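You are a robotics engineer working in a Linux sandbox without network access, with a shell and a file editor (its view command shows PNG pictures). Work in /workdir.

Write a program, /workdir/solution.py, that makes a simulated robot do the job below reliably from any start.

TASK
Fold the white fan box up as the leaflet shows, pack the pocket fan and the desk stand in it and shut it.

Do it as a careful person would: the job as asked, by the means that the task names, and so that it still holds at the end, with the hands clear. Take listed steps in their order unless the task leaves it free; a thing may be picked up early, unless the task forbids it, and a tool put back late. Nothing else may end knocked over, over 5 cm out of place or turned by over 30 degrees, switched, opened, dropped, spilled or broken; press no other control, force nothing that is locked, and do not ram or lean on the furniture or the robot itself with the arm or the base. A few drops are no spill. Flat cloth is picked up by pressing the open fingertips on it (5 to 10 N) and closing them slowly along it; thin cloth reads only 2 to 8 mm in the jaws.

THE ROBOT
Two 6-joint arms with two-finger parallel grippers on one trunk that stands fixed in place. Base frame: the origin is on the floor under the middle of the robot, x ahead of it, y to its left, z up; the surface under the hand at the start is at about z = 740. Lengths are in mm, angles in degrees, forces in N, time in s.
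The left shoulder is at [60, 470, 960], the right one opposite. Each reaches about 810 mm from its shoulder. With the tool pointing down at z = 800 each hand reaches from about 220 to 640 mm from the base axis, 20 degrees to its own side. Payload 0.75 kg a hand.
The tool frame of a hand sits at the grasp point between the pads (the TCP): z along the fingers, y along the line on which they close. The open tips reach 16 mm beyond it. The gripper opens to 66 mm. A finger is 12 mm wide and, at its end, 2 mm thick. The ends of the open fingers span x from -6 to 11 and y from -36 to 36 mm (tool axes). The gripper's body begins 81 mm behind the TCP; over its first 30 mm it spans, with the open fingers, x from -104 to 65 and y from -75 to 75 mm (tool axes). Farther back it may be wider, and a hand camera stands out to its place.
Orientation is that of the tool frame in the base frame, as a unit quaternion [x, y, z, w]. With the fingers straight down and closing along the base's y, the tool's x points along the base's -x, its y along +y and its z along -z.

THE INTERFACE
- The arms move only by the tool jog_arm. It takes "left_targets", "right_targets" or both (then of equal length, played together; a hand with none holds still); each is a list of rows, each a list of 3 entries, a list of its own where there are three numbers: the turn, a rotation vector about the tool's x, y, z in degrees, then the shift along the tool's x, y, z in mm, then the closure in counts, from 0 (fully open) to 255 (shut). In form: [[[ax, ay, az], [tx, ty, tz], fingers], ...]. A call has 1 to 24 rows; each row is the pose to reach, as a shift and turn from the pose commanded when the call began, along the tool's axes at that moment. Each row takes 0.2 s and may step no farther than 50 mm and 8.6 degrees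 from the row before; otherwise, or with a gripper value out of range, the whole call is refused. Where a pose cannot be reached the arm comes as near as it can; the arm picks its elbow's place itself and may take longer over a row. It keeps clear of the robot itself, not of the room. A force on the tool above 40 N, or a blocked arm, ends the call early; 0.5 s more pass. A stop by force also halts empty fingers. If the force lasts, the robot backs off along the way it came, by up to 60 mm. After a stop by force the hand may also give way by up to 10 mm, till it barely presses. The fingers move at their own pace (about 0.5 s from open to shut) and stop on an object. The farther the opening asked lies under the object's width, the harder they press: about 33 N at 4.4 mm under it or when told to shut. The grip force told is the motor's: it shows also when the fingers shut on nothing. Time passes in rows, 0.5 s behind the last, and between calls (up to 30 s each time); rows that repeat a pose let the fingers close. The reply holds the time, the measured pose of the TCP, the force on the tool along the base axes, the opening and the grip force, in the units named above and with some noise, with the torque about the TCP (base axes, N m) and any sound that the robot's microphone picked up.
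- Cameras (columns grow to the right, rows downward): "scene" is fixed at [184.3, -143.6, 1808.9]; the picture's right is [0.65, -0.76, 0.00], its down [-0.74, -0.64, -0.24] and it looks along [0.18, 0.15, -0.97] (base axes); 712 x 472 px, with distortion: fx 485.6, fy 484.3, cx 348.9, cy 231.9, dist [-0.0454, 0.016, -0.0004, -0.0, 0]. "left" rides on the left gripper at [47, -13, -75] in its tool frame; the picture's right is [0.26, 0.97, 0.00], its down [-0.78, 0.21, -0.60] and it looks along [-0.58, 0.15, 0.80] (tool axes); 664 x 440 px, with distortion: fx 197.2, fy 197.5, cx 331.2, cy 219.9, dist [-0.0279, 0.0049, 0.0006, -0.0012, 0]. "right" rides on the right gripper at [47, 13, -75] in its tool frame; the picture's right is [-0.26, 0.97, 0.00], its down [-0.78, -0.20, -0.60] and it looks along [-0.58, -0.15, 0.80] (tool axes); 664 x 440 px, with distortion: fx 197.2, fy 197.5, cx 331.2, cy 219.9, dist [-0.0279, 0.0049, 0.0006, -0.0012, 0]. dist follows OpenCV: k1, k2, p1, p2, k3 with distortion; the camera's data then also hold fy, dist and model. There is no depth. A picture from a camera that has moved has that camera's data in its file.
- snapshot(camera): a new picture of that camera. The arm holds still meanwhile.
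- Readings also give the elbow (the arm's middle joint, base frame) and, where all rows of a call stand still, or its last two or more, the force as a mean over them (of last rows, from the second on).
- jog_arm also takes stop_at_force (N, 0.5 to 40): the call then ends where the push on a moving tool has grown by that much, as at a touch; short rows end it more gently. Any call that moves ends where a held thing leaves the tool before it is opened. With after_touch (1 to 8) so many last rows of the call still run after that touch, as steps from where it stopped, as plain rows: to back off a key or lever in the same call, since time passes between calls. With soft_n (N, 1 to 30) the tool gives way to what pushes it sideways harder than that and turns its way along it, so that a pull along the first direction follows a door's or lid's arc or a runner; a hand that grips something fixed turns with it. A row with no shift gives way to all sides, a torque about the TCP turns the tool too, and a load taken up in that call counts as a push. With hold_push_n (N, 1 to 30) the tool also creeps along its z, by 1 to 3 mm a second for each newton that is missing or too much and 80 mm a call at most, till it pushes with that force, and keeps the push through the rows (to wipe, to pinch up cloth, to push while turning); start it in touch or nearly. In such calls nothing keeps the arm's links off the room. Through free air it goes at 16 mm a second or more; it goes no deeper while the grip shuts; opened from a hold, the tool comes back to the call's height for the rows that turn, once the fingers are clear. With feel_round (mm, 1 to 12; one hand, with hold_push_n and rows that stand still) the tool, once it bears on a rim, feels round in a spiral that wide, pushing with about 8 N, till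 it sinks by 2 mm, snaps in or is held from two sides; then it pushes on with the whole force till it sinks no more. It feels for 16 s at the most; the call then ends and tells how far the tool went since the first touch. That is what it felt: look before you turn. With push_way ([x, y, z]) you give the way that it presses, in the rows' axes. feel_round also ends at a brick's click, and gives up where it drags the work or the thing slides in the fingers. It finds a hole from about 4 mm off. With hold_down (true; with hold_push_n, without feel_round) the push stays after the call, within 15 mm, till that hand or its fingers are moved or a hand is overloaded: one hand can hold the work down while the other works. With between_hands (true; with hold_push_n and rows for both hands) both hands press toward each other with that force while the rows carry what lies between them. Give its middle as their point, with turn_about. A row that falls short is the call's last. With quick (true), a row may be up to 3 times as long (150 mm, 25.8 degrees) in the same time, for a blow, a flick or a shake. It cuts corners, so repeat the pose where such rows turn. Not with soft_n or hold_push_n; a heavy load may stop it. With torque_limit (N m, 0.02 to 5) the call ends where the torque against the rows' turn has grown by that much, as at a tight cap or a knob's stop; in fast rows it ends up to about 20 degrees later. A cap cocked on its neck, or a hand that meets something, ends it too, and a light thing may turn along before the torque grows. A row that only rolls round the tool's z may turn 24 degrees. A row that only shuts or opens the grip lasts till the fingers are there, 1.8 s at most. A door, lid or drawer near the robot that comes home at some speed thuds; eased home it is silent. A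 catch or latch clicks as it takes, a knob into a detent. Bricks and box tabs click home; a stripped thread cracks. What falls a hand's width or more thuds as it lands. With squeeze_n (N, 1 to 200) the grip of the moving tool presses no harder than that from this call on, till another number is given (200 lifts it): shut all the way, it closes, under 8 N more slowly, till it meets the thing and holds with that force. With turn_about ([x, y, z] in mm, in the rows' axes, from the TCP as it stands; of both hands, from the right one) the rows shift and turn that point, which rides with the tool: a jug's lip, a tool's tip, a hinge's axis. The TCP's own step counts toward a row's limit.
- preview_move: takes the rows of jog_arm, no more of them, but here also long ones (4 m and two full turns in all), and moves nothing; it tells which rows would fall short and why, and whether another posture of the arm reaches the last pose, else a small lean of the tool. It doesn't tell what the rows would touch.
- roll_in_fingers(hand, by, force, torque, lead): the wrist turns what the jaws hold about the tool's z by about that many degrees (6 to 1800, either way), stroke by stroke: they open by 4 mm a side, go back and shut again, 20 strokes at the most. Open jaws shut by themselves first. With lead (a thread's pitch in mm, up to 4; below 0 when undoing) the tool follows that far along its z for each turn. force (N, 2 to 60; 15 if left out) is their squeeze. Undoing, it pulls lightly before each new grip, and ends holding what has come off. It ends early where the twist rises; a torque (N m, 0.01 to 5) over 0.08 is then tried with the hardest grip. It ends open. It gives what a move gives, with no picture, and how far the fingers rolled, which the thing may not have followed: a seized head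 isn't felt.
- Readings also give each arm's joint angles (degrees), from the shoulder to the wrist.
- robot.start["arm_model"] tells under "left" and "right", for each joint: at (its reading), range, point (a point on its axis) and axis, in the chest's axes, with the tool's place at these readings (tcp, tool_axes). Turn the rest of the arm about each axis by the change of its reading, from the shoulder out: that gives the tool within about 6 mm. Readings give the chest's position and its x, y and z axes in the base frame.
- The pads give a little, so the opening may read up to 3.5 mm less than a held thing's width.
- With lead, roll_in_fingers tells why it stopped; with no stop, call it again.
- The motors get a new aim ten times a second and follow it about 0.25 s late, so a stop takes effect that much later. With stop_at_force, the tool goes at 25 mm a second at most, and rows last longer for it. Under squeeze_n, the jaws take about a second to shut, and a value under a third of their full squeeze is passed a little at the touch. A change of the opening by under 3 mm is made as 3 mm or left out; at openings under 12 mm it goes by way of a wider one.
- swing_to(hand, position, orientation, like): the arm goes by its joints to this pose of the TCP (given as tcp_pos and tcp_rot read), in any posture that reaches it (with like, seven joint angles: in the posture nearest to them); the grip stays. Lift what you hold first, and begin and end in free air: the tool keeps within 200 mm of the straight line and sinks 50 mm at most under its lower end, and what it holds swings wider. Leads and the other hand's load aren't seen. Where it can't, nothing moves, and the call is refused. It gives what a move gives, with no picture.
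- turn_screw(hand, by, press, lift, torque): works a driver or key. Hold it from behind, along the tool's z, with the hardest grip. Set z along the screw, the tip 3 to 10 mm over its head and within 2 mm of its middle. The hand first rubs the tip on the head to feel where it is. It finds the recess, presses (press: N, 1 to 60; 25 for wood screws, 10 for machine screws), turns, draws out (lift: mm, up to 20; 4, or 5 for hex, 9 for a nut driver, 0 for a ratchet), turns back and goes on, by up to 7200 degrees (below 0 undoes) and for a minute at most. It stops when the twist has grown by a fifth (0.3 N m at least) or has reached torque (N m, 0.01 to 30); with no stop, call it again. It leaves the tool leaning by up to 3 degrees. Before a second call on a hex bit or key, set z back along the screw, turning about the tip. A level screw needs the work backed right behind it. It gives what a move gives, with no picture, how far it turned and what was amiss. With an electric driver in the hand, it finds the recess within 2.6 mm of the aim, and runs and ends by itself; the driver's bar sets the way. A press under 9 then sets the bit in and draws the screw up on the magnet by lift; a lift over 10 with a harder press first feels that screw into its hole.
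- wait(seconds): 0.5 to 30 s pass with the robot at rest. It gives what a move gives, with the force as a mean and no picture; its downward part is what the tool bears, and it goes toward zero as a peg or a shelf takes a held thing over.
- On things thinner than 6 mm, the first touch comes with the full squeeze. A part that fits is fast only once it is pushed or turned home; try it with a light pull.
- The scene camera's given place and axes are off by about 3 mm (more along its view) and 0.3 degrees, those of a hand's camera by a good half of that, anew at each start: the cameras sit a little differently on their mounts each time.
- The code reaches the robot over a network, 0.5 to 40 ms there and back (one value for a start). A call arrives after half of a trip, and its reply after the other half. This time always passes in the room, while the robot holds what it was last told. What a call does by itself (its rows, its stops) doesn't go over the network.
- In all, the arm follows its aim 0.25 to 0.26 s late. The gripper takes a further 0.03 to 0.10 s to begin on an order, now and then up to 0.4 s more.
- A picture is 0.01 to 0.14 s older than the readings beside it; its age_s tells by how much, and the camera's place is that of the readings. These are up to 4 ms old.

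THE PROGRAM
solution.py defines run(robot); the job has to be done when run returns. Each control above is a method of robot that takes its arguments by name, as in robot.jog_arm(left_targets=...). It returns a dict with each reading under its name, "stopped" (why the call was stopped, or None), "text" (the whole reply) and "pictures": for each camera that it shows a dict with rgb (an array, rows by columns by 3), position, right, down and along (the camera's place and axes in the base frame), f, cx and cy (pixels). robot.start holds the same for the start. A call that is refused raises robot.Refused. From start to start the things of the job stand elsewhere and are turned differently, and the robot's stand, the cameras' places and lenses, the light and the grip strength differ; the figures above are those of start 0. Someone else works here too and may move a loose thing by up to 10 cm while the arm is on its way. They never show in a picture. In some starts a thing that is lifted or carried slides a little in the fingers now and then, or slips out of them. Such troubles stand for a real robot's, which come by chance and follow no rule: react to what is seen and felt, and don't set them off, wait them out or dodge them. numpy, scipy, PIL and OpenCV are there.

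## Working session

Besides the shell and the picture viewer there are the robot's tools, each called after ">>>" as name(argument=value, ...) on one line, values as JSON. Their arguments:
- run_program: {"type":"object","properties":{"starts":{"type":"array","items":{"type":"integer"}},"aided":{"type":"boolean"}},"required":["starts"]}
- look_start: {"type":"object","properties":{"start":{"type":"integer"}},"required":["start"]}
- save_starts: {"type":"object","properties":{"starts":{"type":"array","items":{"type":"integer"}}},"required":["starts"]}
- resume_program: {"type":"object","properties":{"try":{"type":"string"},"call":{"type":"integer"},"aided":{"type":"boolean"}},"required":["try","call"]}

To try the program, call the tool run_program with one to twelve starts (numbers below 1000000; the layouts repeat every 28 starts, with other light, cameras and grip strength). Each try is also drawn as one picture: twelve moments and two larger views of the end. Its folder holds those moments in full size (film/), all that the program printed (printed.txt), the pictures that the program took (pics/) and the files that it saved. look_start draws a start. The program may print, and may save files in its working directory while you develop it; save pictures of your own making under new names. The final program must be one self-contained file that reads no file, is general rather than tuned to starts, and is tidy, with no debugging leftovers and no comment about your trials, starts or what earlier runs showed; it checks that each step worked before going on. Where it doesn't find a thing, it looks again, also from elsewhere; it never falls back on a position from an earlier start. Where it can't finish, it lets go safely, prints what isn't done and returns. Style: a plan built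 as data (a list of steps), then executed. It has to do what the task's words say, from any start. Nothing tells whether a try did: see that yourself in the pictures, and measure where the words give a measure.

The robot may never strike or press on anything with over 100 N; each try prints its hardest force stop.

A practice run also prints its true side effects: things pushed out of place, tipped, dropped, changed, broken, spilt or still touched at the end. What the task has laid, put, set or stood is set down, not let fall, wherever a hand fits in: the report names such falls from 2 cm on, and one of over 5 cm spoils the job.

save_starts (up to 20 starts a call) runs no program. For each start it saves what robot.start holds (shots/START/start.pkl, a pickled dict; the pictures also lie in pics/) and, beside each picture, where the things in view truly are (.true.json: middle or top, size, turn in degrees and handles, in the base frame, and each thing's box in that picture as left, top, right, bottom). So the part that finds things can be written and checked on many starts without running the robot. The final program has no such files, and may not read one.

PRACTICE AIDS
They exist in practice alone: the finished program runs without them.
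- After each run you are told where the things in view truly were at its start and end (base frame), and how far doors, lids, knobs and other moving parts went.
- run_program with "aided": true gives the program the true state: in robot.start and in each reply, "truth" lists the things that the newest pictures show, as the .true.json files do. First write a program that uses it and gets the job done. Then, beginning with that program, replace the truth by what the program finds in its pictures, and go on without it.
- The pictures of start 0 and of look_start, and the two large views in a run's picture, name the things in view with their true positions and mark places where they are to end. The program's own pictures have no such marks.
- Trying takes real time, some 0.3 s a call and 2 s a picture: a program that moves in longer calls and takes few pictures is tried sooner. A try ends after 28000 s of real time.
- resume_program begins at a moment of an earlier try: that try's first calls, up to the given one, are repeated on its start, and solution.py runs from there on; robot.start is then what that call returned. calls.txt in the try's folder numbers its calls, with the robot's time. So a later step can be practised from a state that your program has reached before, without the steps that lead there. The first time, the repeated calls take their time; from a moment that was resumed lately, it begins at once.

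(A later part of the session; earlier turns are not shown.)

View /tmp/m0.png

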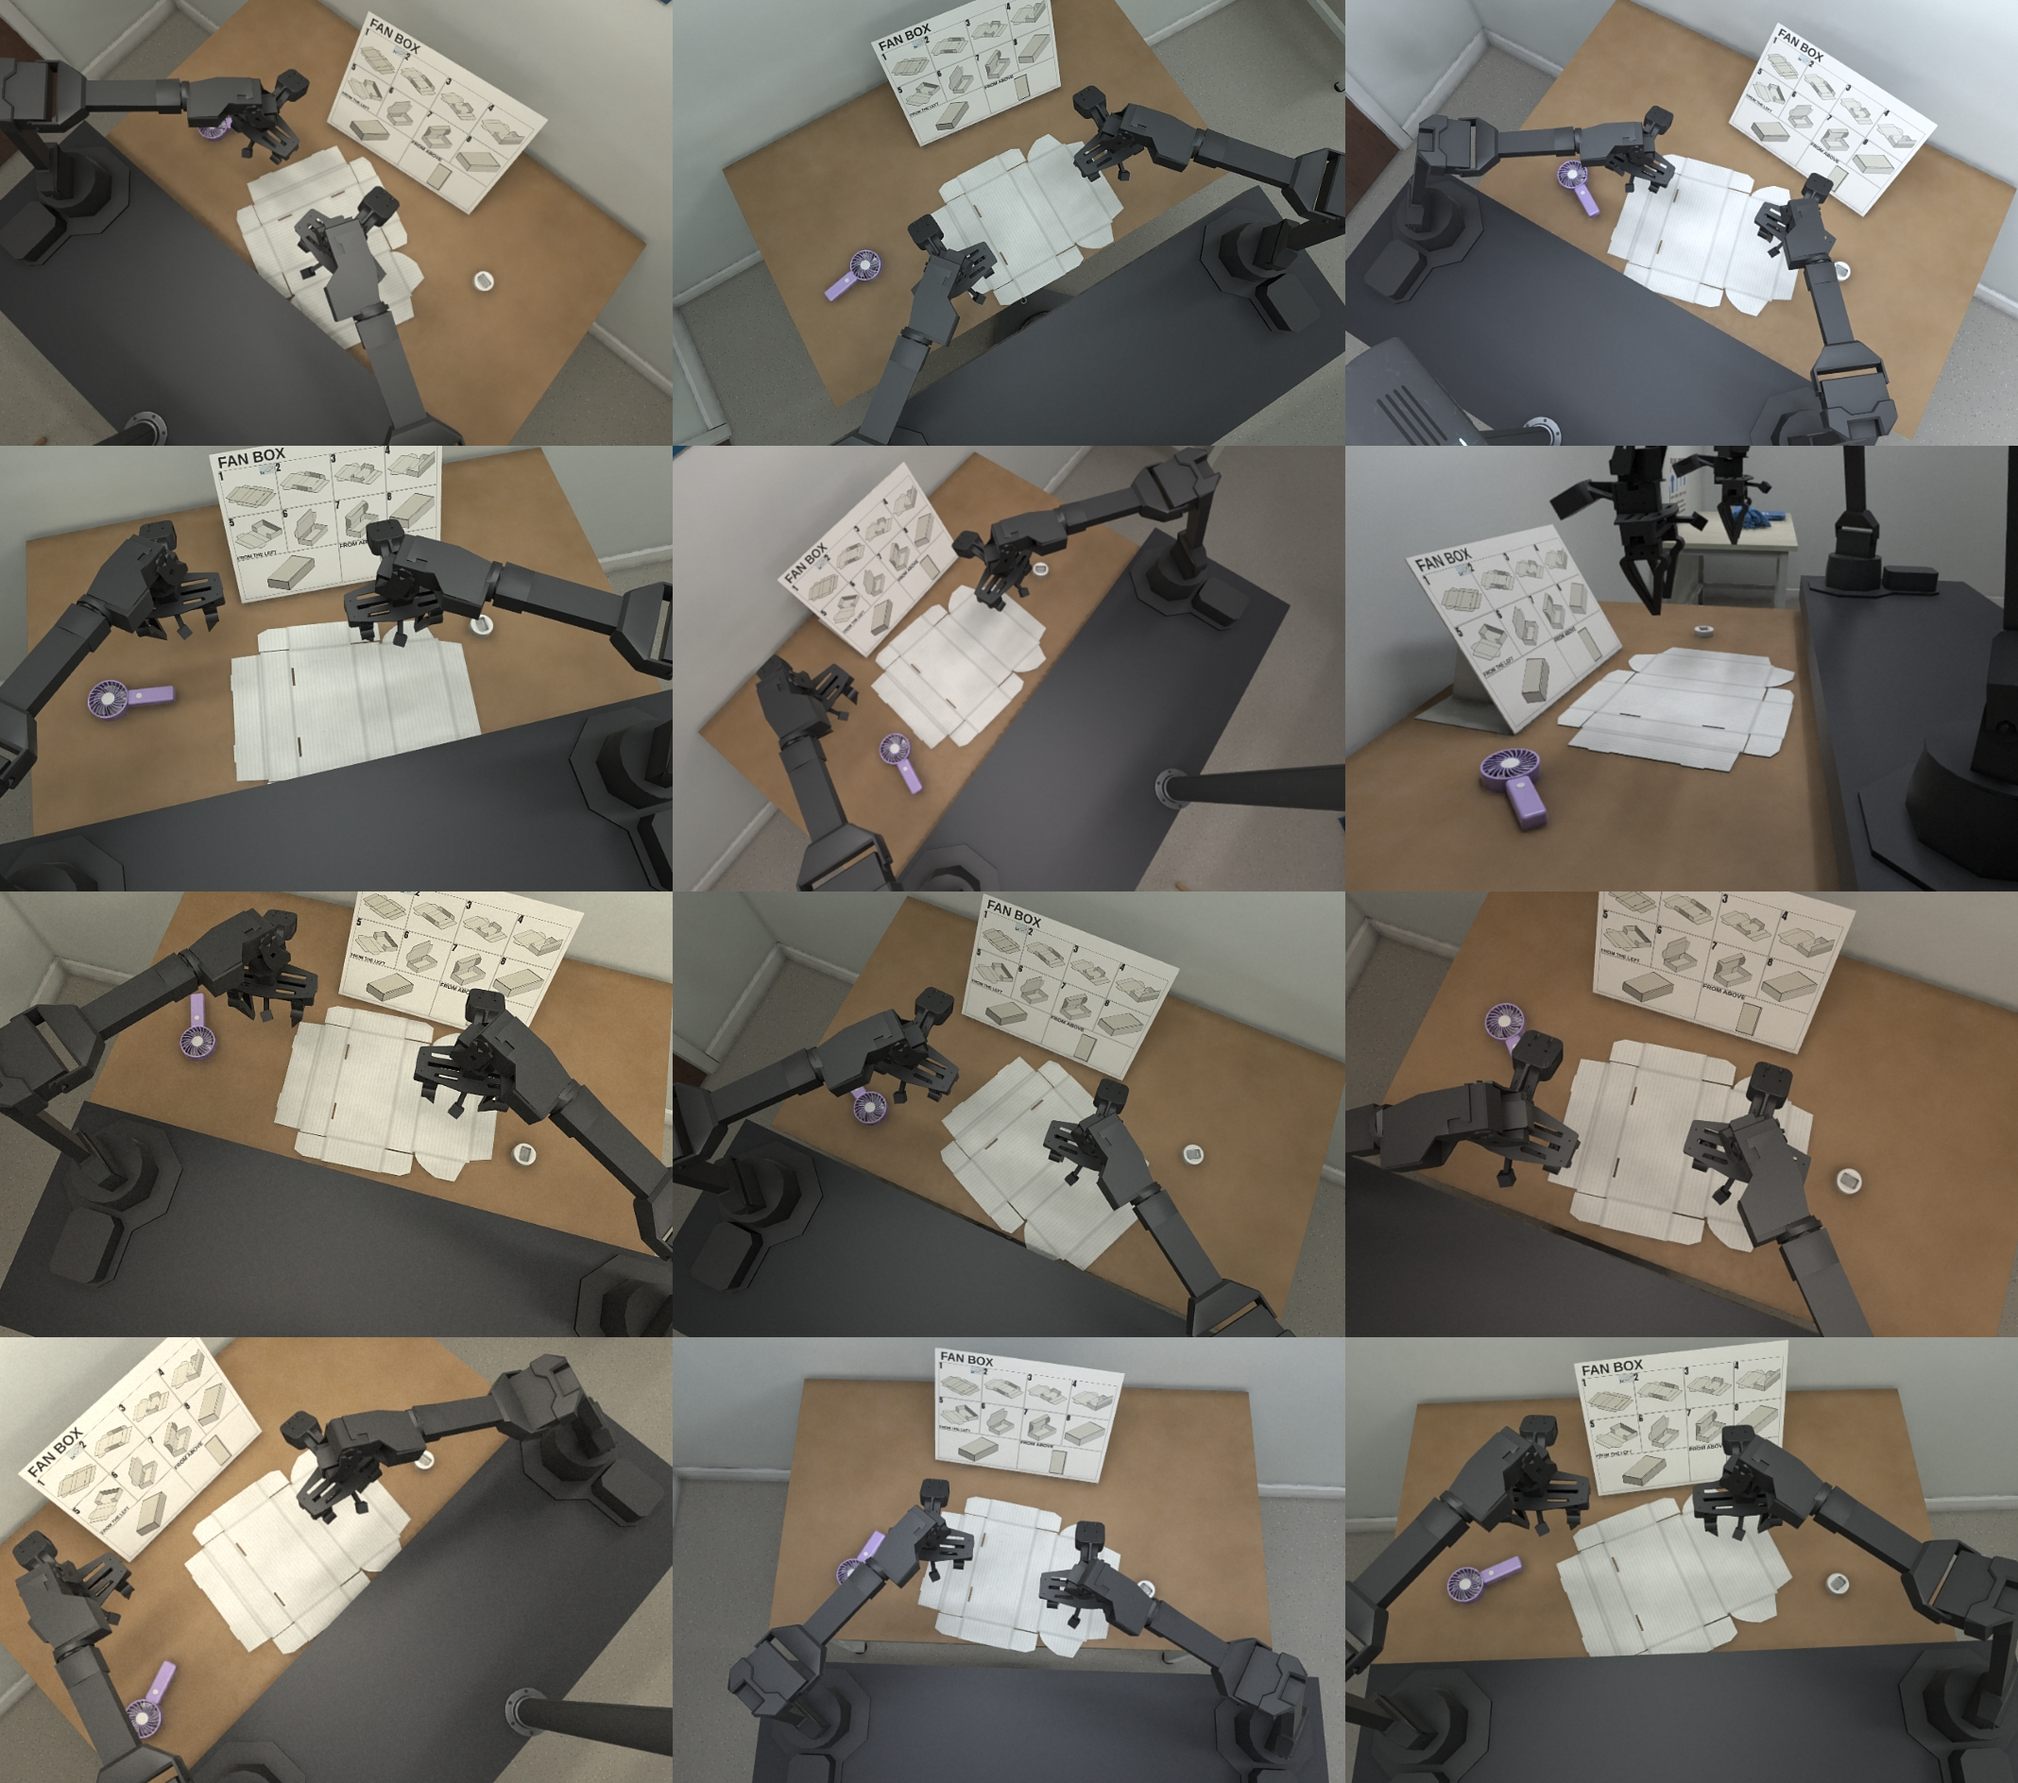

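View /tmp/m1.png

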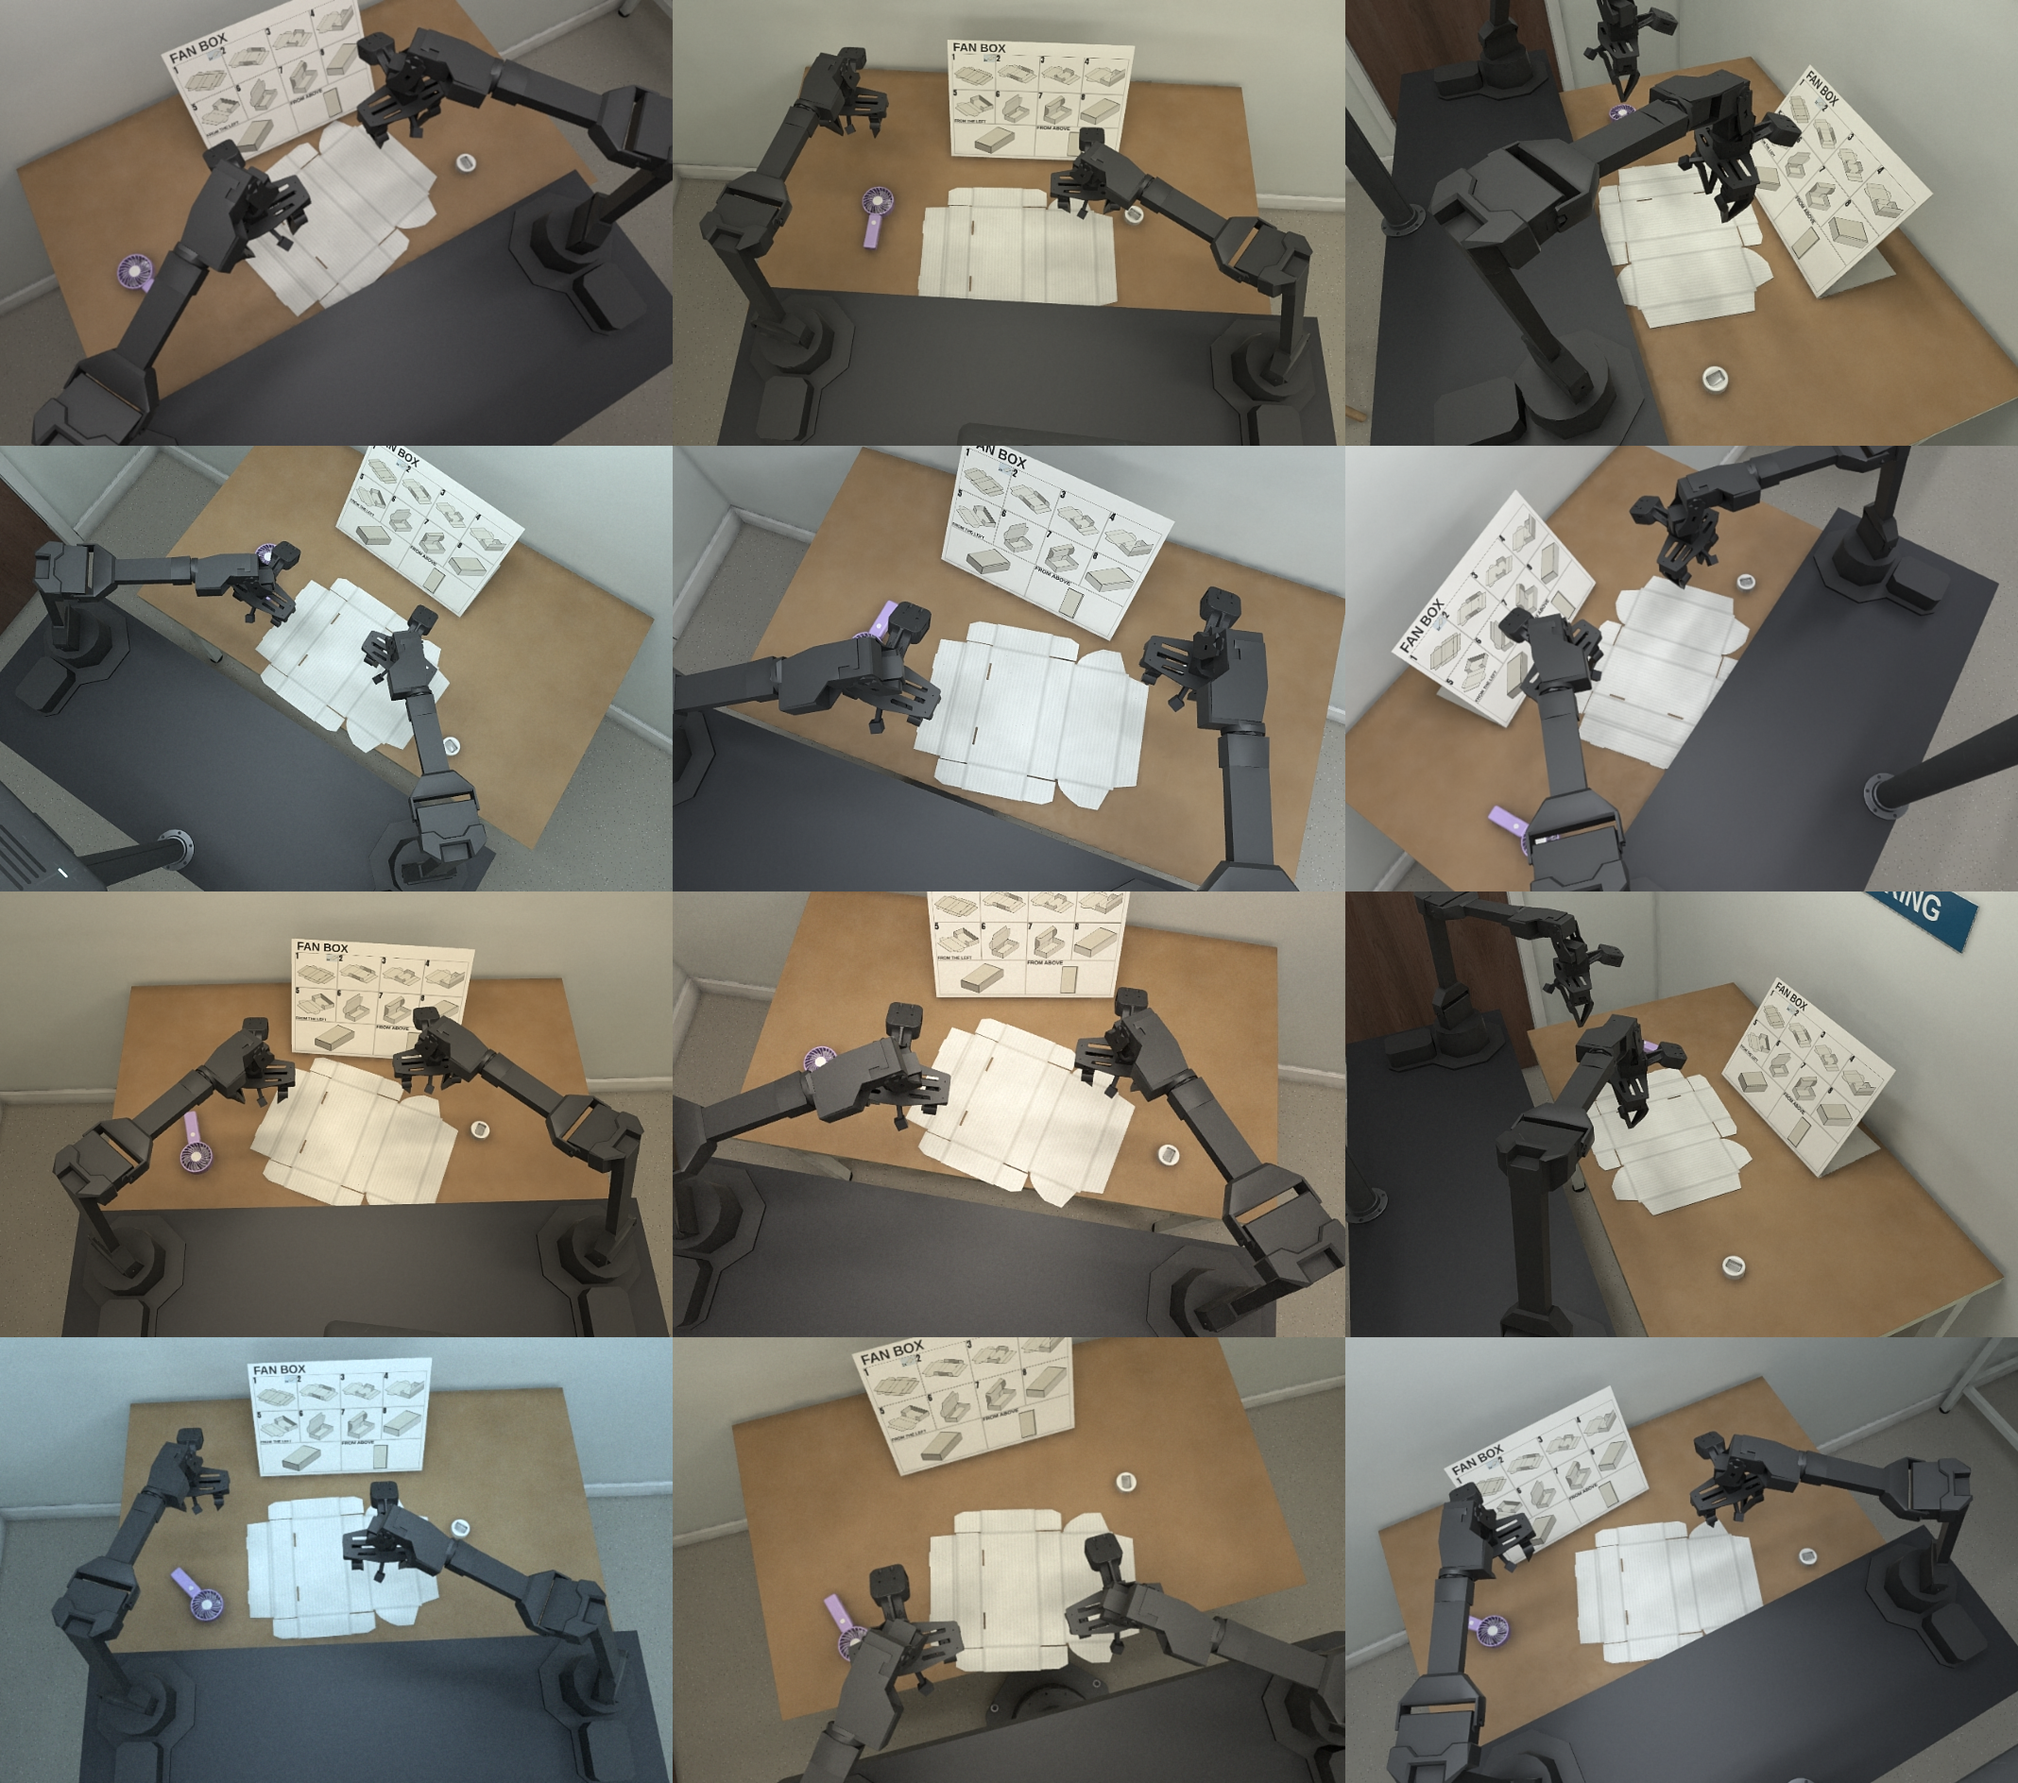

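```bash
cd /workdir; cat > /tmp/a.py <<'E'
import json,glob,numpy as np,pickle
np.set_printoptions(precision=2,suppress=True,linewidth=200)
for s in range(40):
    d=pickle.load(open(f'shots/{s}/start.pkl','rb'))
    p=d['pictures']['scene']
    am=d['arm_model']
    print(s,p['position'],p['along'],p['f'],p['rgb'].shape[:2],d['pictures']['left']['f'],d['pictures']['left']['rgb'].shape[:2],am['left']['point'][1],am['right']['point'][1],d['chest position'],d['left_tcp_pos'],d['right_tcp_pos'])
E
python3 /tmp/a.py; cat shots/3/pics/*.true.json | python3 -c "
import sys,re
s=sys.stdin.read()
print(re.findall(r'\{\"name\": \"leaflet[^}]*\}',s))"
```

```text
0 [ 184.3 -143.6 1808.9] [ 0.18  0.15 -0.97] 485.6 (472, 712) 197.2 (440, 664) [60.0, 470.0, 0.0] [60.0, -470.0, 0.0] [-0.0, 0.0, 960.0] [375.3, 181.9, 966.0] [277.5, -77.9, 1042.9]
1 [ 255.2   81.7 1806. ] [ 0.17 -0.1  -0.98] 444.2 (472, 712) 197.2 (440, 664) [60.0, 470.0, 0.0] [60.0, -470.0, 0.0] [-0.0, 0.0, 960.1] [330.5, 123.0, 994.0] [386.3, -237.0, 1006.5]
2 [ -19.7 -219.  2099.6] [ 0.28  0.16 -0.95] 612.3 (472, 712) 197.2 (440, 664) [60.0, 470.0, 0.0] [60.0, -470.0, 0.0] [-0.1, 0.0, 959.9] [341.6, 86.9, 981.0] [365.9, -247.9, 986.9]
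3 [ -19.9   74.8 1748.8] [ 0.38 -0.09 -0.92] 592.6 (472, 712) 197.2 (440, 664) [60.0, 470.0, 0.0] [60.0, -470.0, 0.0] [-0.0, 0.1, 960.0] [418.3, 202.7, 970.0] [332.3, -116.5, 990.9]
4 [ 107.9  232.7 1724.8] [ 0.19 -0.25 -0.95] 398.9 (472, 712) 197.2 (440, 664) [60.0, 470.0, 0.0] [60.0, -470.0, 0.0] [0.0, 0.1, 960.0] [452.1, 308.5, 985.5] [338.5, -98.7, 988.1]
5 [ 260.4  886.3 1143.9] [ 0.17 -0.92 -0.36] 571.5 (472, 712) 197.2 (440, 664) [60.0, 470.0, 0.0] [60.0, -470.0, 0.0] [-0.0, -0.2, 960.0] [392.4, 256.2, 980.4] [327.4, -130.9, 1007.6]
6 [ -12.    57.7 1762.2] [ 0.31  0.09 -0.95] 541.8 (472, 712) 197.2 (440, 664) [60.0, 470.0, 0.0] [60.0, -470.0, 0.0] [0.1, -0.1, 960.2] [365.2, 255.7, 1013.5] [282.5, -57.5, 1053.4]
7 [ 153.   -14.  1843.1] [ 0.25  0.11 -0.96] 523.3 (472, 712) 197.2 (440, 664) [60.0, 470.0, 0.0] [60.0, -470.0, 0.0] [0.1, 0.2, 960.2] [346.5, 233.9, 1065.6] [344.4, -71.7, 982.8]
8 [ 218.5 -182.9 1776.2] [ 0.23  0.08 -0.97] 602.4 (472, 712) 197.2 (440, 664) [60.0, 470.0, 0.0] [60.0, -470.0, 0.0] [-0.0, -0.1, 959.9] [284.2, 50.5, 1059.1] [354.4, -220.3, 1010.0]
9 [  95.2  218.  1857.1] [ 0.16 -0.17 -0.97] 559.0 (472, 712) 197.2 (440, 664) [60.0, 470.0, 0.0] [60.0, -470.0, 0.0] [0.0, -0.1, 960.1] [435.0, 383.6, 1031.5] [288.4, -7.6, 1041.1]
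10 [  78.    85.4 2113.8] [ 0.26  0.01 -0.96] 612.3 (472, 712) 197.2 (440, 664) [60.0, 470.0, 0.0] [60.0, -470.0, 0.0] [-0.1, -0.1, 959.9] [356.0, 218.5, 1054.4] [284.3, -49.5, 1074.0]
11 [  -4.2   46.  1808.9] [ 0.36 -0.02 -0.93] 556.7 (472, 712) 197.2 (440, 664) [60.0, 470.0, 0.0] [60.0, -470.0, 0.0] [0.0, -0.0, 959.9] [350.6, 226.8, 1057.2] [345.5, -71.2, 1022.9]
12 [  59.    73.2 1794.2] [ 0.28 -0.15 -0.95] 515.0 (472, 712) 197.2 (440, 664) [60.0, 470.0, 0.0] [60.0, -470.0, 0.0] [-0.1, 0.1, 960.0] [284.0, 49.4, 1073.1] [354.8, -220.6, 1059.1]
13 [-156.2   47.9 2028.5] [ 0.39  0.02 -0.92] 612.3 (472, 712) 197.2 (440, 664) [60.0, 470.0, 0.0] [60.0, -470.0, 0.0] [0.1, -0.0, 960.1] [466.3, 378.2, 1022.3] [339.3, -92.6, 968.2]
14 [ 126.8 -750.3 1548. ] [ 0.21  0.61 -0.76] 479.6 (472, 712) 197.2 (440, 664) [60.0, 470.0, 0.0] [60.0, -470.0, 0.0] [0.1, 0.1, 959.9] [287.6, 18.9, 1042.0] [353.4, -313.5, 1018.8]
15 [  66.9 -237.5 2102.6] [ 0.21  0.14 -0.97] 580.2 (472, 712) 197.2 (440, 664) [60.0, 470.0, 0.0] [60.0, -470.0, 0.0] [-0.0, -0.0, 959.8] [335.9, 107.6, 992.6] [367.7, -196.8, 981.1]
16 [ 186.6 -170.5 1791.3] [ 0.26  0.09 -0.96] 541.6 (472, 712) 197.2 (440, 664) [60.0, 470.0, 0.0] [60.0, -470.0, 0.0] [-0.1, -0.0, 959.9] [285.7, 32.3, 1039.7] [454.7, -353.9, 1033.5]
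17 [  51.   346.4 1797.5] [ 0.22 -0.34 -0.91] 524.5 (472, 712) 197.2 (440, 664) [60.0, 470.0, 0.0] [60.0, -470.0, 0.0] [0.0, -0.0, 959.8] [378.4, 176.8, 999.5] [327.9, -129.9, 1009.9]
18 [-150.9   73.3 2054.3] [ 0.4  -0.01 -0.91] 612.3 (472, 712) 197.2 (440, 664) [60.0, 470.0, 0.0] [60.0, -470.0, 0.0] [0.1, 0.2, 959.9] [365.8, 200.9, 990.1] [392.7, -138.3, 972.6]
19 [  49.2  -98.1 1832.3] [ 0.3   0.05 -0.95] 550.5 (472, 712) 197.2 (440, 664) [60.0, 470.0, 0.0] [60.0, -470.0, 0.0] [-0.1, 0.0, 960.3] [273.5, 94.1, 1059.1] [399.2, -234.6, 997.1]
20 [ 104.5 -888.  1775.7] [ 0.28  0.66 -0.7 ] 612.3 (472, 712) 197.2 (440, 664) [60.0, 470.0, 0.0] [60.0, -470.0, 0.0] [0.0, 0.0, 959.9] [312.3, 166.2, 1061.6] [333.5, -114.5, 999.3]
21 [ -67.1   86.3 2084.8] [ 0.33 -0.01 -0.94] 612.3 (472, 712) 197.2 (440, 664) [60.0, 470.0, 0.0] [60.0, -470.0, 0.0] [-0.2, 0.1, 960.0] [459.2, 339.1, 974.3] [286.7, -29.4, 1051.2]
22 [ 346.4  100.3 1805.3] [ 0.16 -0.04 -0.99] 510.4 (472, 712) 197.2 (440, 664) [60.0, 470.0, 0.0] [60.0, -470.0, 0.0] [0.0, 0.0, 959.9] [354.3, 221.9, 1057.4] [342.7, -80.5, 993.8]
23 [ -11.2  188.9 1870.7] [ 0.34 -0.18 -0.92] 504.0 (472, 712) 197.2 (440, 664) [60.0, 470.0, 0.0] [60.0, -470.0, 0.0] [0.1, -0.1, 959.9] [423.0, 316.7, 1052.8] [336.2, -106.1, 1043.0]
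24 [ 214.3 -642.8 1385.9] [ 0.16  0.78 -0.6 ] 502.5 (472, 712) 197.2 (440, 664) [60.0, 470.0, 0.0] [60.0, -470.0, 0.0] [-0.1, -0.1, 960.0] [351.7, 307.3, 1037.0] [287.7, -19.6, 1051.2]
25 [ 263.9 -134.6 1769. ] [ 0.17  0.18 -0.97] 510.5 (472, 712) 197.2 (440, 664) [60.0, 470.0, 0.0] [60.0, -470.0, 0.0] [0.2, -0.1, 959.8] [274.9, 89.2, 1072.1] [325.2, -137.0, 998.6]
26 [  71.4  217.1 1742.1] [ 0.15 -0.2  -0.97] 393.2 (472, 712) 197.2 (440, 664) [60.0, 470.0, 0.0] [60.0, -470.0, 0.0] [0.0, 0.1, 960.0] [370.7, 262.3, 993.9] [287.7, -13.4, 1003.9]
27 [ -53.8 -130.  2111.8] [ 0.36  0.05 -0.93] 612.3 (472, 712) 197.2 (440, 664) [60.0, 470.0, 0.0] [60.0, -470.0, 0.0] [-0.1, -0.1, 960.2] [333.7, 115.3, 985.4] [314.4, -160.1, 1031.0]
28 [   2.6   12.7 1773.8] [ 0.38 -0.01 -0.93] 581.6 (472, 712) 197.2 (440, 664) [60.0, 470.0, 0.0] [60.0, -470.0, 0.0] [-0.1, -0.0, 959.9] [311.2, 167.7, 1061.7] [318.9, -151.4, 1020.3]
29 [ 267.4  -56.3 1806.7] [ 0.12  0.05 -0.99] 514.9 (472, 712) 197.2 (440, 664) [60.0, 470.0, 0.0] [60.0, -470.0, 0.0] [-0.0, 0.2, 960.0] [333.1, 115.1, 997.6] [267.0, -109.9, 1073.3]
30 [ 188.4   60.8 1802.7] [ 0.11 -0.1  -0.99] 372.1 (472, 712) 197.2 (440, 664) [60.0, 470.0, 0.0] [60.0, -470.0, 0.0] [0.1, -0.1, 960.1] [343.7, 76.8, 968.6] [453.8, -314.5, 986.7]
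31 [ 140.9  112.6 1793.8] [ 0.18 -0.1  -0.98] 509.1 (472, 712) 197.2 (440, 664) [60.0, 470.0, 0.0] [60.0, -470.0, 0.0] [-0.1, 0.0, 960.1] [321.0, 149.1, 1046.1] [371.8, -188.3, 1014.0]
32 [  55.7 -159.5 2090.6] [ 0.18  0.13 -0.97] 612.3 (472, 712) 197.2 (440, 664) [60.0, 470.0, 0.0] [60.0, -470.0, 0.0] [-0.2, -0.2, 959.9] [369.2, 194.9, 1010.7] [326.6, -132.7, 1012.5]
33 [   2.3 1040.1 1530. ] [ 0.31 -0.77 -0.56] 612.3 (472, 712) 197.2 (440, 664) [60.0, 470.0, 0.0] [60.0, -470.0, 0.0] [-0.1, -0.1, 959.9] [406.6, 218.2, 996.0] [341.8, -83.9, 970.5]
34 [  15.7  136.7 1775.7] [ 0.38 -0.06 -0.92] 545.2 (472, 712) 197.2 (440, 664) [60.0, 470.0, 0.0] [60.0, -470.0, 0.0] [-0.0, 0.0, 960.0] [408.1, 266.1, 1049.6] [342.3, -82.8, 980.2]
35 [ 185.2   77.5 1855.1] [ 0.21 -0.02 -0.98] 608.7 (472, 712) 197.2 (440, 664) [60.0, 470.0, 0.0] [60.0, -470.0, 0.0] [-0.0, -0.2, 960.0] [381.4, 168.4, 974.2] [278.8, -73.0, 1037.3]
36 [ 137.3   39.4 1758.9] [ 0.27 -0.14 -0.95] 544.3 (472, 712) 197.2 (440, 664) [60.0, 470.0, 0.0] [60.0, -470.0, 0.0] [0.1, -0.1, 960.0] [341.9, 86.2, 1009.4] [429.9, -239.3, 991.7]
37 [ -40.5  426.1 2153.4] [ 0.19 -0.24 -0.95] 612.3 (472, 712) 197.2 (440, 664) [60.0, 470.0, 0.0] [60.0, -470.0, 0.0] [-0.1, 0.0, 960.1] [409.8, 417.1, 1042.8] [347.5, -54.9, 969.8]
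38 [ 198.6 -491.4 1538. ] [ 0.23  0.62 -0.75] 448.6 (472, 712) 197.2 (440, 664) [60.0, 470.0, 0.0] [60.0, -470.0, 0.0] [0.1, 0.2, 960.1] [454.0, 355.7, 1028.2] [352.5, -22.2, 1026.8]
39 [  17.6  235.7 1805.4] [ 0.26 -0.19 -0.95] 466.9 (472, 712) 197.2 (440, 664) [60.0, 470.0, 0.0] [60.0, -470.0, 0.0] [0.0, 0.1, 959.9] [379.5, 322.0, 989.7] [341.7, -85.1, 966.2]
['{"name": "leaflet", "centre": [662.0, -98.0, 873.0], "size": [420.0, 193.0, 265.0], "yaw": -91.0, "tilt": 0, "foot_top_z": [740.0, 1005.0], "box": [-10, 130, 268, 414]}', '{"name": "leaflet", "centre": [662.0, -98.0, 873.0], "size": [420.0, 193.0, 265.0], "yaw": -91.0, "tilt": 0, "foot_top_z": [740.0, 1005.0], "box": [278, 217, 530, 404]}', '{"name": "leaflet", "centre": [662.0, -98.0, 873.0], "size": [420.0, 193.0, 265.0], "yaw": -91.0, "tilt": 0, "foot_top_z": [740.0, 1005.0], "box": [220, -15, 468, 167]}']
```

```bash
mkdir -p /workdir/dev; cd /workdir; cat > solution.py <<'E'
import numpy as np, os, sys
from scipy.spatial.transform import Rotation as Rot
def run(robot):
    print(os.getcwd(), os.listdir('.'), os.path.exists('/workdir/dev'))
    print([m for m in dir(robot) if not m.startswith('_')])
    s=robot.start
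    print([ (t['name'],t.get('centre')) for t in s.get('truth',[])])
    D=Rot.from_quat([0,1,0,0])
    def go(h,p,R):
        try:
            r=robot.swing_to(hand=h,position=list(map(float,p)),orientation=list(map(float,R.as_quat())))
            print(r['text'])
        except robot.Refused as e:
            print('refused',e)
    go('left',[300,420,1050],D)
    go('right',[300,-420,1050],D)
    robot.snapshot(camera='scene')
    T=Rot.from_euler('y',-25,degrees=True)*D
    for y in (20,-90,-200):
        for x,z in ((600,1010),(520,900)):
            go('right',[x,y,z],T)
            r=robot.snapshot(camera='right')
    print(r.keys()); print(r['text'])
    for x,y in ((420,-150),(420,0),(420,120),(260,100),(260,-150)):
        go('right',[x,y,850],D)
        r=robot.snapshot(camera='right')
    r=robot.jog_arm(right_targets=[[[0,0,0],[0,0,-10],255]]*3)
    print(r['text'], r['pictures'].keys())
    r=robot.snapshot(camera='right')
    try:
        r=robot.preview_move(right_targets=[[[0,0,0],[0,0,-10],255]]*3)
        print(r)
    except Exception as e: print(e)
E
```

```text
(no output)
```

>>> run_program(starts=[3], aided=true)

```text
start 3: the program ran to its end; ended at 15 s after 28 calls; force stops 0; side effects: none; picture: runs/003_start3/film.png
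truly, at the start (base frame, mm): white fan box middle [313.0, -4.0, 741.0], turned 173.0 degrees; pocket fan middle [412.0, 351.0, 751.0], turned -97.0 degrees; white fan box inside top [313.0, -5.0, 743.0], turned 173.0 degrees; desk stand middle [410.0, -344.0, 748.0], turned -180.0 degrees; white fan box inner wall middle [331.0, 145.0, 741.0], turned to -0.0 degrees (shut 90.0, open 0.0); white fan box back wall middle [302.0, -94.0, 741.0], turned to -0.0 degrees (shut 90.0, open 0.0); white fan box wall top middle [328.0, 116.0, 741.0], turned to -0.0 degrees (shut 90.0, open 0.0); white fan box lid middle [291.0, -179.0, 741.0], turned to -0.0 degrees (shut 90.0, open 0.0); white fan box left front ear middle [476.0, 67.0, 741.0], turned to -0.0 degrees (shut 90.0, open 0.0); white fan box front wall middle [324.0, 86.0, 741.0], turned to -0.0 degrees (shut 90.0, open 0.0); white fan box left back ear middle [454.0, -112.0, 741.0], turned to 0.0 degrees (shut 90.0, open 0.0); white fan box left lid wing middle [432.0, -199.0, 741.0], turned to 0.0 degrees (shut 90.0, open 0.0); white fan box lid flap middle [282.0, -259.0, 741.0], turned to -0.0 degrees (shut 90.0, open 0.0); white fan box left side middle [465.0, -22.0, 741.0], turned to 0.0 degrees (shut 90.0, open 0.0); leaflet middle [662.0, -98.0, 873.0], turned -91.0 degrees
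truly, at the end (base frame, mm): white fan box middle [313.0, -4.0, 741.0], turned 173.0 degrees; pocket fan middle [412.0, 351.0, 751.0], turned -97.0 degrees; white fan box inside top [313.0, -5.0, 743.0], turned 173.0 degrees; desk stand middle [410.0, -344.0, 748.0], turned -180.0 degrees; white fan box lid middle [291.0, -179.0, 741.0], turned to -0.0 degrees (shut 90.0, open 0.0); white fan box back wall middle [302.0, -94.0, 741.0], turned to -0.0 degrees (shut 90.0, open 0.0); white fan box right lid wing middle [151.0, -164.0, 741.0], turned to 0.0 degrees (shut 90.0, open 0.0); white fan box lid flap middle [282.0, -259.0, 741.0], turned to -0.0 degrees (shut 90.0, open 0.0); white fan box left lid wing middle [432.0, -199.0, 741.0], turned to 0.0 degrees (shut 90.0, open 0.0); white fan box left back ear middle [454.0, -112.0, 741.0], turned to 0.0 degrees (shut 90.0, open 0.0); white fan box left side middle [465.0, -22.0, 741.0], turned to 0.0 degrees (shut 90.0, open 0.0); white fan box front wall middle [324.0, 86.0, 741.0], turned to -0.0 degrees (shut 90.0, open 0.0); white fan box wall top middle [328.0, 116.0, 741.0], turned to -0.0 degrees (shut 90.0, open 0.0); white fan box inner wall middle [331.0, 145.0, 741.0], turned to -0.0 degrees (shut 90.0, open 0.0); white fan box left front ear middle [476.0, 67.0, 741.0], turned to -0.0 degrees (shut 90.0, open 0.0); leaflet middle [662.0, -98.0, 873.0], turned -91.0 degrees
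truly, parts that move: white fan box inner wall turns from 90 (shut) to 0 (open) degrees: -0 at the start, -0 to -0 on the way, -0 at the end; white fan box back wall turns from 90 (shut) to 0 (open) degrees: -0 at the start, -0 to -0 on the way, -0 at the end; white fan box wall top turns from 90 (shut) to 0 (open) degrees: -0 at the start, -0 to -0 on the way, -0 at the end; white fan box lid turns from 90 (shut) to 0 (open) degrees: -0 at the start, -0 to -0 on the way, -0 at the end; white fan box left front ear turns from 90 (shut) to 0 (open) degrees: -0 at the start, -0 to -0 on the way, -0 at the end; white fan box front wall turns from 90 (shut) to 0 (open) degrees: -0 at the start, -0 to -0 on the way, -0 at the end; white fan box left back ear turns from 90 (shut) to 0 (open) degrees: 0 at the start, 0 to 0 on the way, 0 at the end; white fan box left lid wing turns from 90 (shut) to 0 (open) degrees: 0 at the start, 0 to 0 on the way, 0 at the end
: -180.0, 'tilt': 0, 'foot_top_z': [740.0, 757.0]}, {'name': 'white fan box lid', 'centre': [291.0, -179.0, 741.0], 'moves': 'turns', 'axis': [-0.99, 0.12, 0.0], 'pivot': [299.0, -120.0, 741.0], 'now': -0.0, 'shut_open': [90.0, 0.0]}, {'name': 'white fan box back wall', 'centre': [302.0, -94.0, 741.0], 'moves': 'turns', 'axis': [-0.99, 0.12, 0.0], 'pivot': [305.0, -67.0, 741.0], 'now': -0.0, 'shut_open': [90.0, 0.0]}, {'name': 'white fan box right lid wing', 'centre': [151.0, -164.0, 741.0], 'handles': [[132.0, -175.0, 741.0]], 'moves': 'turns', 'axis': [0.12, 0.99, 0.0], 'pivot': [170.0, -164.0, 741.0], 'now': 0.0, 'shut_open': [90.0, 0.0]}, {'name': 'white fan box lid flap', 'centre': [282.0, -259.0, 741.0], 'handles': [[280.0, -274.0, 741.0]], 'moves': 'turns', 'axis': [-0.99, 0.12, 0.0], 'pivot': [284.0, -237.0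, 741.0], 'now': -0.0, 'shut_open': [90.0, 0.0]}, {'name': 'white fan box left lid wing', 'centre': [432.0, -199.0, 741.0], 'handles': [[447.0, -214.0, 741.0]], 'moves': 'turns', 'axis': [-0.12, -0.99, 0.0], 'pivot': [413.0, -194.0, 741.0], 'now': 0.0, 'shut_open': [90.0, 0.0]}, {'name': 'white fan box left back ear', 'centre': [454.0, -112.0, 741.0], 'handles': [[441.0, -133.0, 741.0]], 'moves': 'turns', 'axis': [-0.99, 0.12, 0.0], 'pivot': [458.0, -83.0, 741.0], 'now': 0.0, 'shut_open': [90.0, 0.0]}, {'name': 'white fan box left side', 'centre': [465.0, -22.0, 741.0], 'moves': 'turns', 'axis': [-0.12, -0.99, 0.0], 'pivot': [438.0, -19.0, 741.0], 'now': 0.0, 'shut_open': [90.0, 0.0]}, {'name': 'white fan box front wall', 'centre': [324.0, 86.0, 741.0], 'moves': 'turns', 'axis': [0.99, -0.12, 0.0], 'pivot': [321.0, 60.0, 741.0], 'now': -0.0, 'shut_open': [90.0, 0.0]}, {'name': 'white fan box wall top', 'centre': [328.0, 116.0, 741.0], 'moves': 'turns', 'axis': [0.99, -0.12, 0.0], 'pivot': [327.0, 113.0, 741.0], 'now': -0.0, 'shut_open': [90.0, 0.0]}, {'name': 'white fan box inner wall', 'centre': [331.0, 145.0, 741.0], 'handles': [[333.0, 163.0, 741.0]], 'moves': 'turns', 'axis': [0.99, -0.12, 0.0], 'pivot': [328.0, 119.0, 741.0], 'now': -0.0, 'shut_open': [90.0, 0.0]}, {'name': 'white fan box left front ear', 'centre': [476.0, 67.0, 741.0], 'handles': [[468.0, 91.0, 741.0]], 'moves': 'turns', 'axis': [0.99, -0.12, 0.0], 'pivot': [473.0, 38.0, 741.0], 'now': -0.0, 'shut_open': [90.0, 0.0]}, {'name': 'leaflet', 'centre': [662.0, -98.0, 873.0], 'size': [420.0, 193.0, 265.0], 'yaw': -91.0, 'tilt': 0, 'foot_top_z': [740.0, 1005.0]}], 'pictures': {}}
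```

```bash
cd /workdir; ls runs/003_start3 runs/003_start3/*/; cut -c1-600 runs/003_start3/printed.txt | head -60; cat runs/003_start3/calls.txt | head -40; tail -40 runs/003_start3/printed.txt | cut -c1-700
```

```text
runs/003_start3:
calls.txt
film
film.png
pics
printed.txt
solution.py

runs/003_start3/film/:
00_0s.png
01_0s.png
02_3s.png
03_3s.png
04_3s.png
05_9s.png
06_9s.png
07_15s.png
08_15s.png
09_15s.png
10_15s.png
11_15s.png

runs/003_start3/pics/:
000_left.json
000_left.png
000_right.json
000_right.png
000_scene.json
000_scene.png
003_scene.json
003_scene.png
005_right.json
005_right.png
007_right.json
007_right.png
009_right.json
009_right.png
011_right.json
011_right.png
013_right.json
013_right.png
015_right.json
015_right.png
018_right.json
018_right.png
020_right.json
020_right.png
022_right.json
022_right.png
024_right.json
024_right.png
026_right.json
026_right.png
029_right.json
029_right.png
/workdir/runs/003_start3 ['.link', 'solution.py', 'printed.txt', 'pics'] True
['Refused', 'start']
[('white fan box', [313.0, -4.0, 741.0]), ('pocket fan', [412.0, 351.0, 751.0]), ('white fan box inside', None), ('desk stand', [410.0, -344.0, 748.0]), ('white fan box inner wall', [331.0, 145.0, 741.0]), ('white fan box back wall', [302.0, -94.0, 741.0]), ('white fan box wall top', [328.0, 116.0, 741.0]), ('white fan box lid', [291.0, -179.0, 741.0]), ('white fan box left front ear', [476.0, 67.0, 741.0]), ('white fan box front wall', [324.0, 86.0, 741.0]), ('white fan box left back ear', [454.0, -112.0, 741.0]), ('white fan box left lid wing', [432.0, -199.0, 741.0]), ('white fan box lid fl
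time: 1.6
left_tcp_pos: [302.2, 418.4, 1046.3]
left_tcp_rot: [0.0, 1.0, 0.002, -0.006]
left_ft_force: [5.6, -1.1, 1.9]
left_ft_torque: [-0.09, -0.23, 0.05]
left_grip_width: 66.0
left_gripper_force: 0.0
left_joint angles: [12.0, -20.5, 0.0, 113.6, 0.0, 87.7, 11.9]
left_elbow: [12.1, 480.0, 1261.9]
right_tcp_pos: [332.3, -116.5, 990.8]
right_tcp_rot: [-0.002, 1.0, -0.007, -0.005]
right_ft_force: [0.0, -0.5, -0.6]
right_ft_torque: [0.06, -0.05, 0.0]
right_grip_width: 66.0
right_gripper_force: 0.1
right_joint angles: [52.4, 18.5, 0.0, 78.2, 0.1, 84.3, 52.1]
right_elbow: [153.0, -350.0, 1226.2]
chest position: [-0.0, 0.1, 960.0]
chest axes: [[1.0, 0.0001, 0.0], [-0.0001, 1.0, 0.0], [0.0, 0.0, 1.0]]
time: 3.1
left_tcp_pos: [301.2, 418.8, 1045.9]
left_tcp_rot: [0.001, 1.0, 0.002, -0.007]
left_ft_force: [5.2, -1.2, 0.8]
left_ft_torque: [-0.09, -0.19, 0.06]
left_grip_width: 66.0
left_gripper_force: 0.0
left_joint angles: [12.0, -20.6, 0.0, 113.7, 0.0, 87.8, 11.9]
left_elbow: [11.0, 479.9, 1261.9]
right_tcp_pos: [302.1, -418.7, 1046.6]
right_tcp_rot: [-0.002, 1.0, 0.0, -0.005]
right_ft_force: [5.2, 1.8, 1.7]
right_ft_torque: [0.08, -0.18, -0.02]
right_grip_width: 66.0
right_gripper_force: 0.1
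right_joint angles: [11.8, -20.7, 0.0, 113.6, 0.1, 87.7, 11.6]
right_elbow: [11.1, -480.0, 1262.0]
chest position: [-0.0, 0.1, 960.0]
chest axes: [[1.0, -0.0001, 0.0], [0.0001, 1.0, 0.0], [0.0, 0.0, 1.0]]
refused it found no way there; nothing moved
refused it found no way there; nothing moved
refused it found no way there; nothing moved
time: 5.3
left_tcp_pos: [300.9, 419.0, 1045.8]
left_tcp_rot: [0.0, 1.0, 0.002, -0.007]
left_ft_force: [5.1, -1.4, 1.0]
left_ft_torque: [-0.1, -0.16, 0.0]
left_grip_width: 66.0
left_gripper_force: 0.1
left_joint angles: [12.0, -20.7, 0.0, 113.8, 0.0, 87.8, 11.9]
left_elbow: [11.0, 479.9, 1261.9]
right_tcp_pos: [515.4, -92.5, 889.7]
right_tcp_rot: [-0.003, 0.979, -0.009, 0.204]
right_ft_force: [-8.6, -7.8, -0.1]
right_ft_torque: [-0.05, 0.14, -0.03]
right_grip_width: 66.0
right_gripper_force: 0.1
right_joint angles: [45.4, 41.7, 0.0, 62.2, -19.7, 61.4, 52.3]
1 1.6 s swing_to
2 3.1 s swing_to
3 3.1 s snapshot
4 3.2 s snapshot
5 3.2 s snapshot
6 3.3 s snapshot
7 5.3 s swing_to
8 5.3 s snapshot
9 6.3 s swing_to
10 6.4 s snapshot
11 7.9 s swing_to
12 7.9 s snapshot
13 9.1 s swing_to
14 9.1 s snapshot
15 10.9 s swing_to
16 10.9 s snapshot
17 11.0 s snapshot
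18 11.1 s snapshot
19 13.4 s swing_to
20 13.4 s snapshot
21 14.6 s jog_arm
22 14.6 s snapshot
23 14.7 s preview_move
left_tcp_rot: [0.0, 1.0, 0.002, -0.008]
left_ft_force: [3.7, -1.4, 0.8]
left_ft_torque: [-0.06, -0.09, 0.04]
left_grip_width: 66.0
left_gripper_force: 0.1
left_joint angles: [11.9, -20.8, 0.0, 113.9, 0.0, 87.8, 11.9]
left_elbow: [10.0, 480.1, 1262.0]
right_tcp_pos: [259.1, -153.3, 840.6]
right_tcp_rot: [0.0, 1.0, -0.012, -0.007]
right_ft_force: [5.1, 7.0, -2.5]
right_ft_torque: [-0.14, 0.07, 0.05]
right_grip_width: 66.0
right_gripper_force: 0.1
right_joint angles: [57.9, 17.3, 0.0, 111.6, -0.1, 52.7, 57.9]
right_elbow: [138.0, -346.1, 1229.0]
chest position: [-0.0, 0.1, 960.0]
chest axes: [[1.0, 0.0, 0.0], [0.0, 1.0, 0.0], [0.0, 0.0, 1.0]]
time: 14.6
left_tcp_pos: [300.1, 419.4, 1045.6]
left_tcp_rot: [0.0, 1.0, 0.002, -0.008]
left_ft_force: [3.2, -1.0, 1.2]
left_mean force: [3.16, -1.16, 0.09]
left_ft_torque: [-0.03, -0.11, 0.05]
left_grip_width: 66.0
left_gripper_force: 0.0
left_joint angles: [11.9, -20.8, 0.0, 113.9, 0.0, 87.9, 11.9]
left_elbow: [10.0, 480.1, 1262.0]
right_tcp_pos: [257.8, -155.8, 847.4]
right_tcp_rot: [0.0, 1.0, -0.015, -0.008]
right_ft_force: [1.5, 2.2, -5.1]
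right_mean force: [1.32, 2.13, -4.14]
right_ft_torque: [0.16, -0.1, 0.01]
right_grip_width: 0.0
right_gripper_force: 25.2
right_joint angles: [57.9, 16.3, 0.0, 111.6, -0.1, 54.1, 57.9]
right_elbow: [135.1, -349.9, 1231.2]
right joints allow a turn about the tool's z of: [110.0, -230.0]
chest position: [-0.0, 0.1, 960.0]
chest axes: [[1.0, 0.0, 0.0], [0.0, 1.0, 0.0], [0.0, 0.0, 1.0]] dict_keys([])
{'stopped': None, 'text': 'every row is in reach', 'every row is in reach': '', 'truth': [{'name': 'white fan box', 'centre': [313.0, -4.0, 741.0], 'size': [253.0, 128.0, 3.0], 'yaw': 173.0, 'tilt': 0, 'foot_top_z': [740.0, 743.0]}, {'name': 'pocket fan', 'centre': [412.0, 351.0, 751.0], 'size': [160.0, 76.0, 22.0], 'yaw': -97.0, 'tilt': 0, 'foot_top_z': [740.0, 762.0]}, {'name': 'white fan box inside', 'top': [313.0, -5.0, 743.0], 'size': [226.0, 91.0], 'yaw': 173.0}, {'name': 'desk stand', 'centre': [410.0, -344.0, 748.0], 'size': [46.0, 46.0, 17.0], 'yaw': -180.0, 'tilt': 0, 'foot_top_z': [740.0, 757.0]}, {'name': 'white fan box lid', 'centre': [291.0, -179.0, 741.0], 'moves': 'turns', 'a
```

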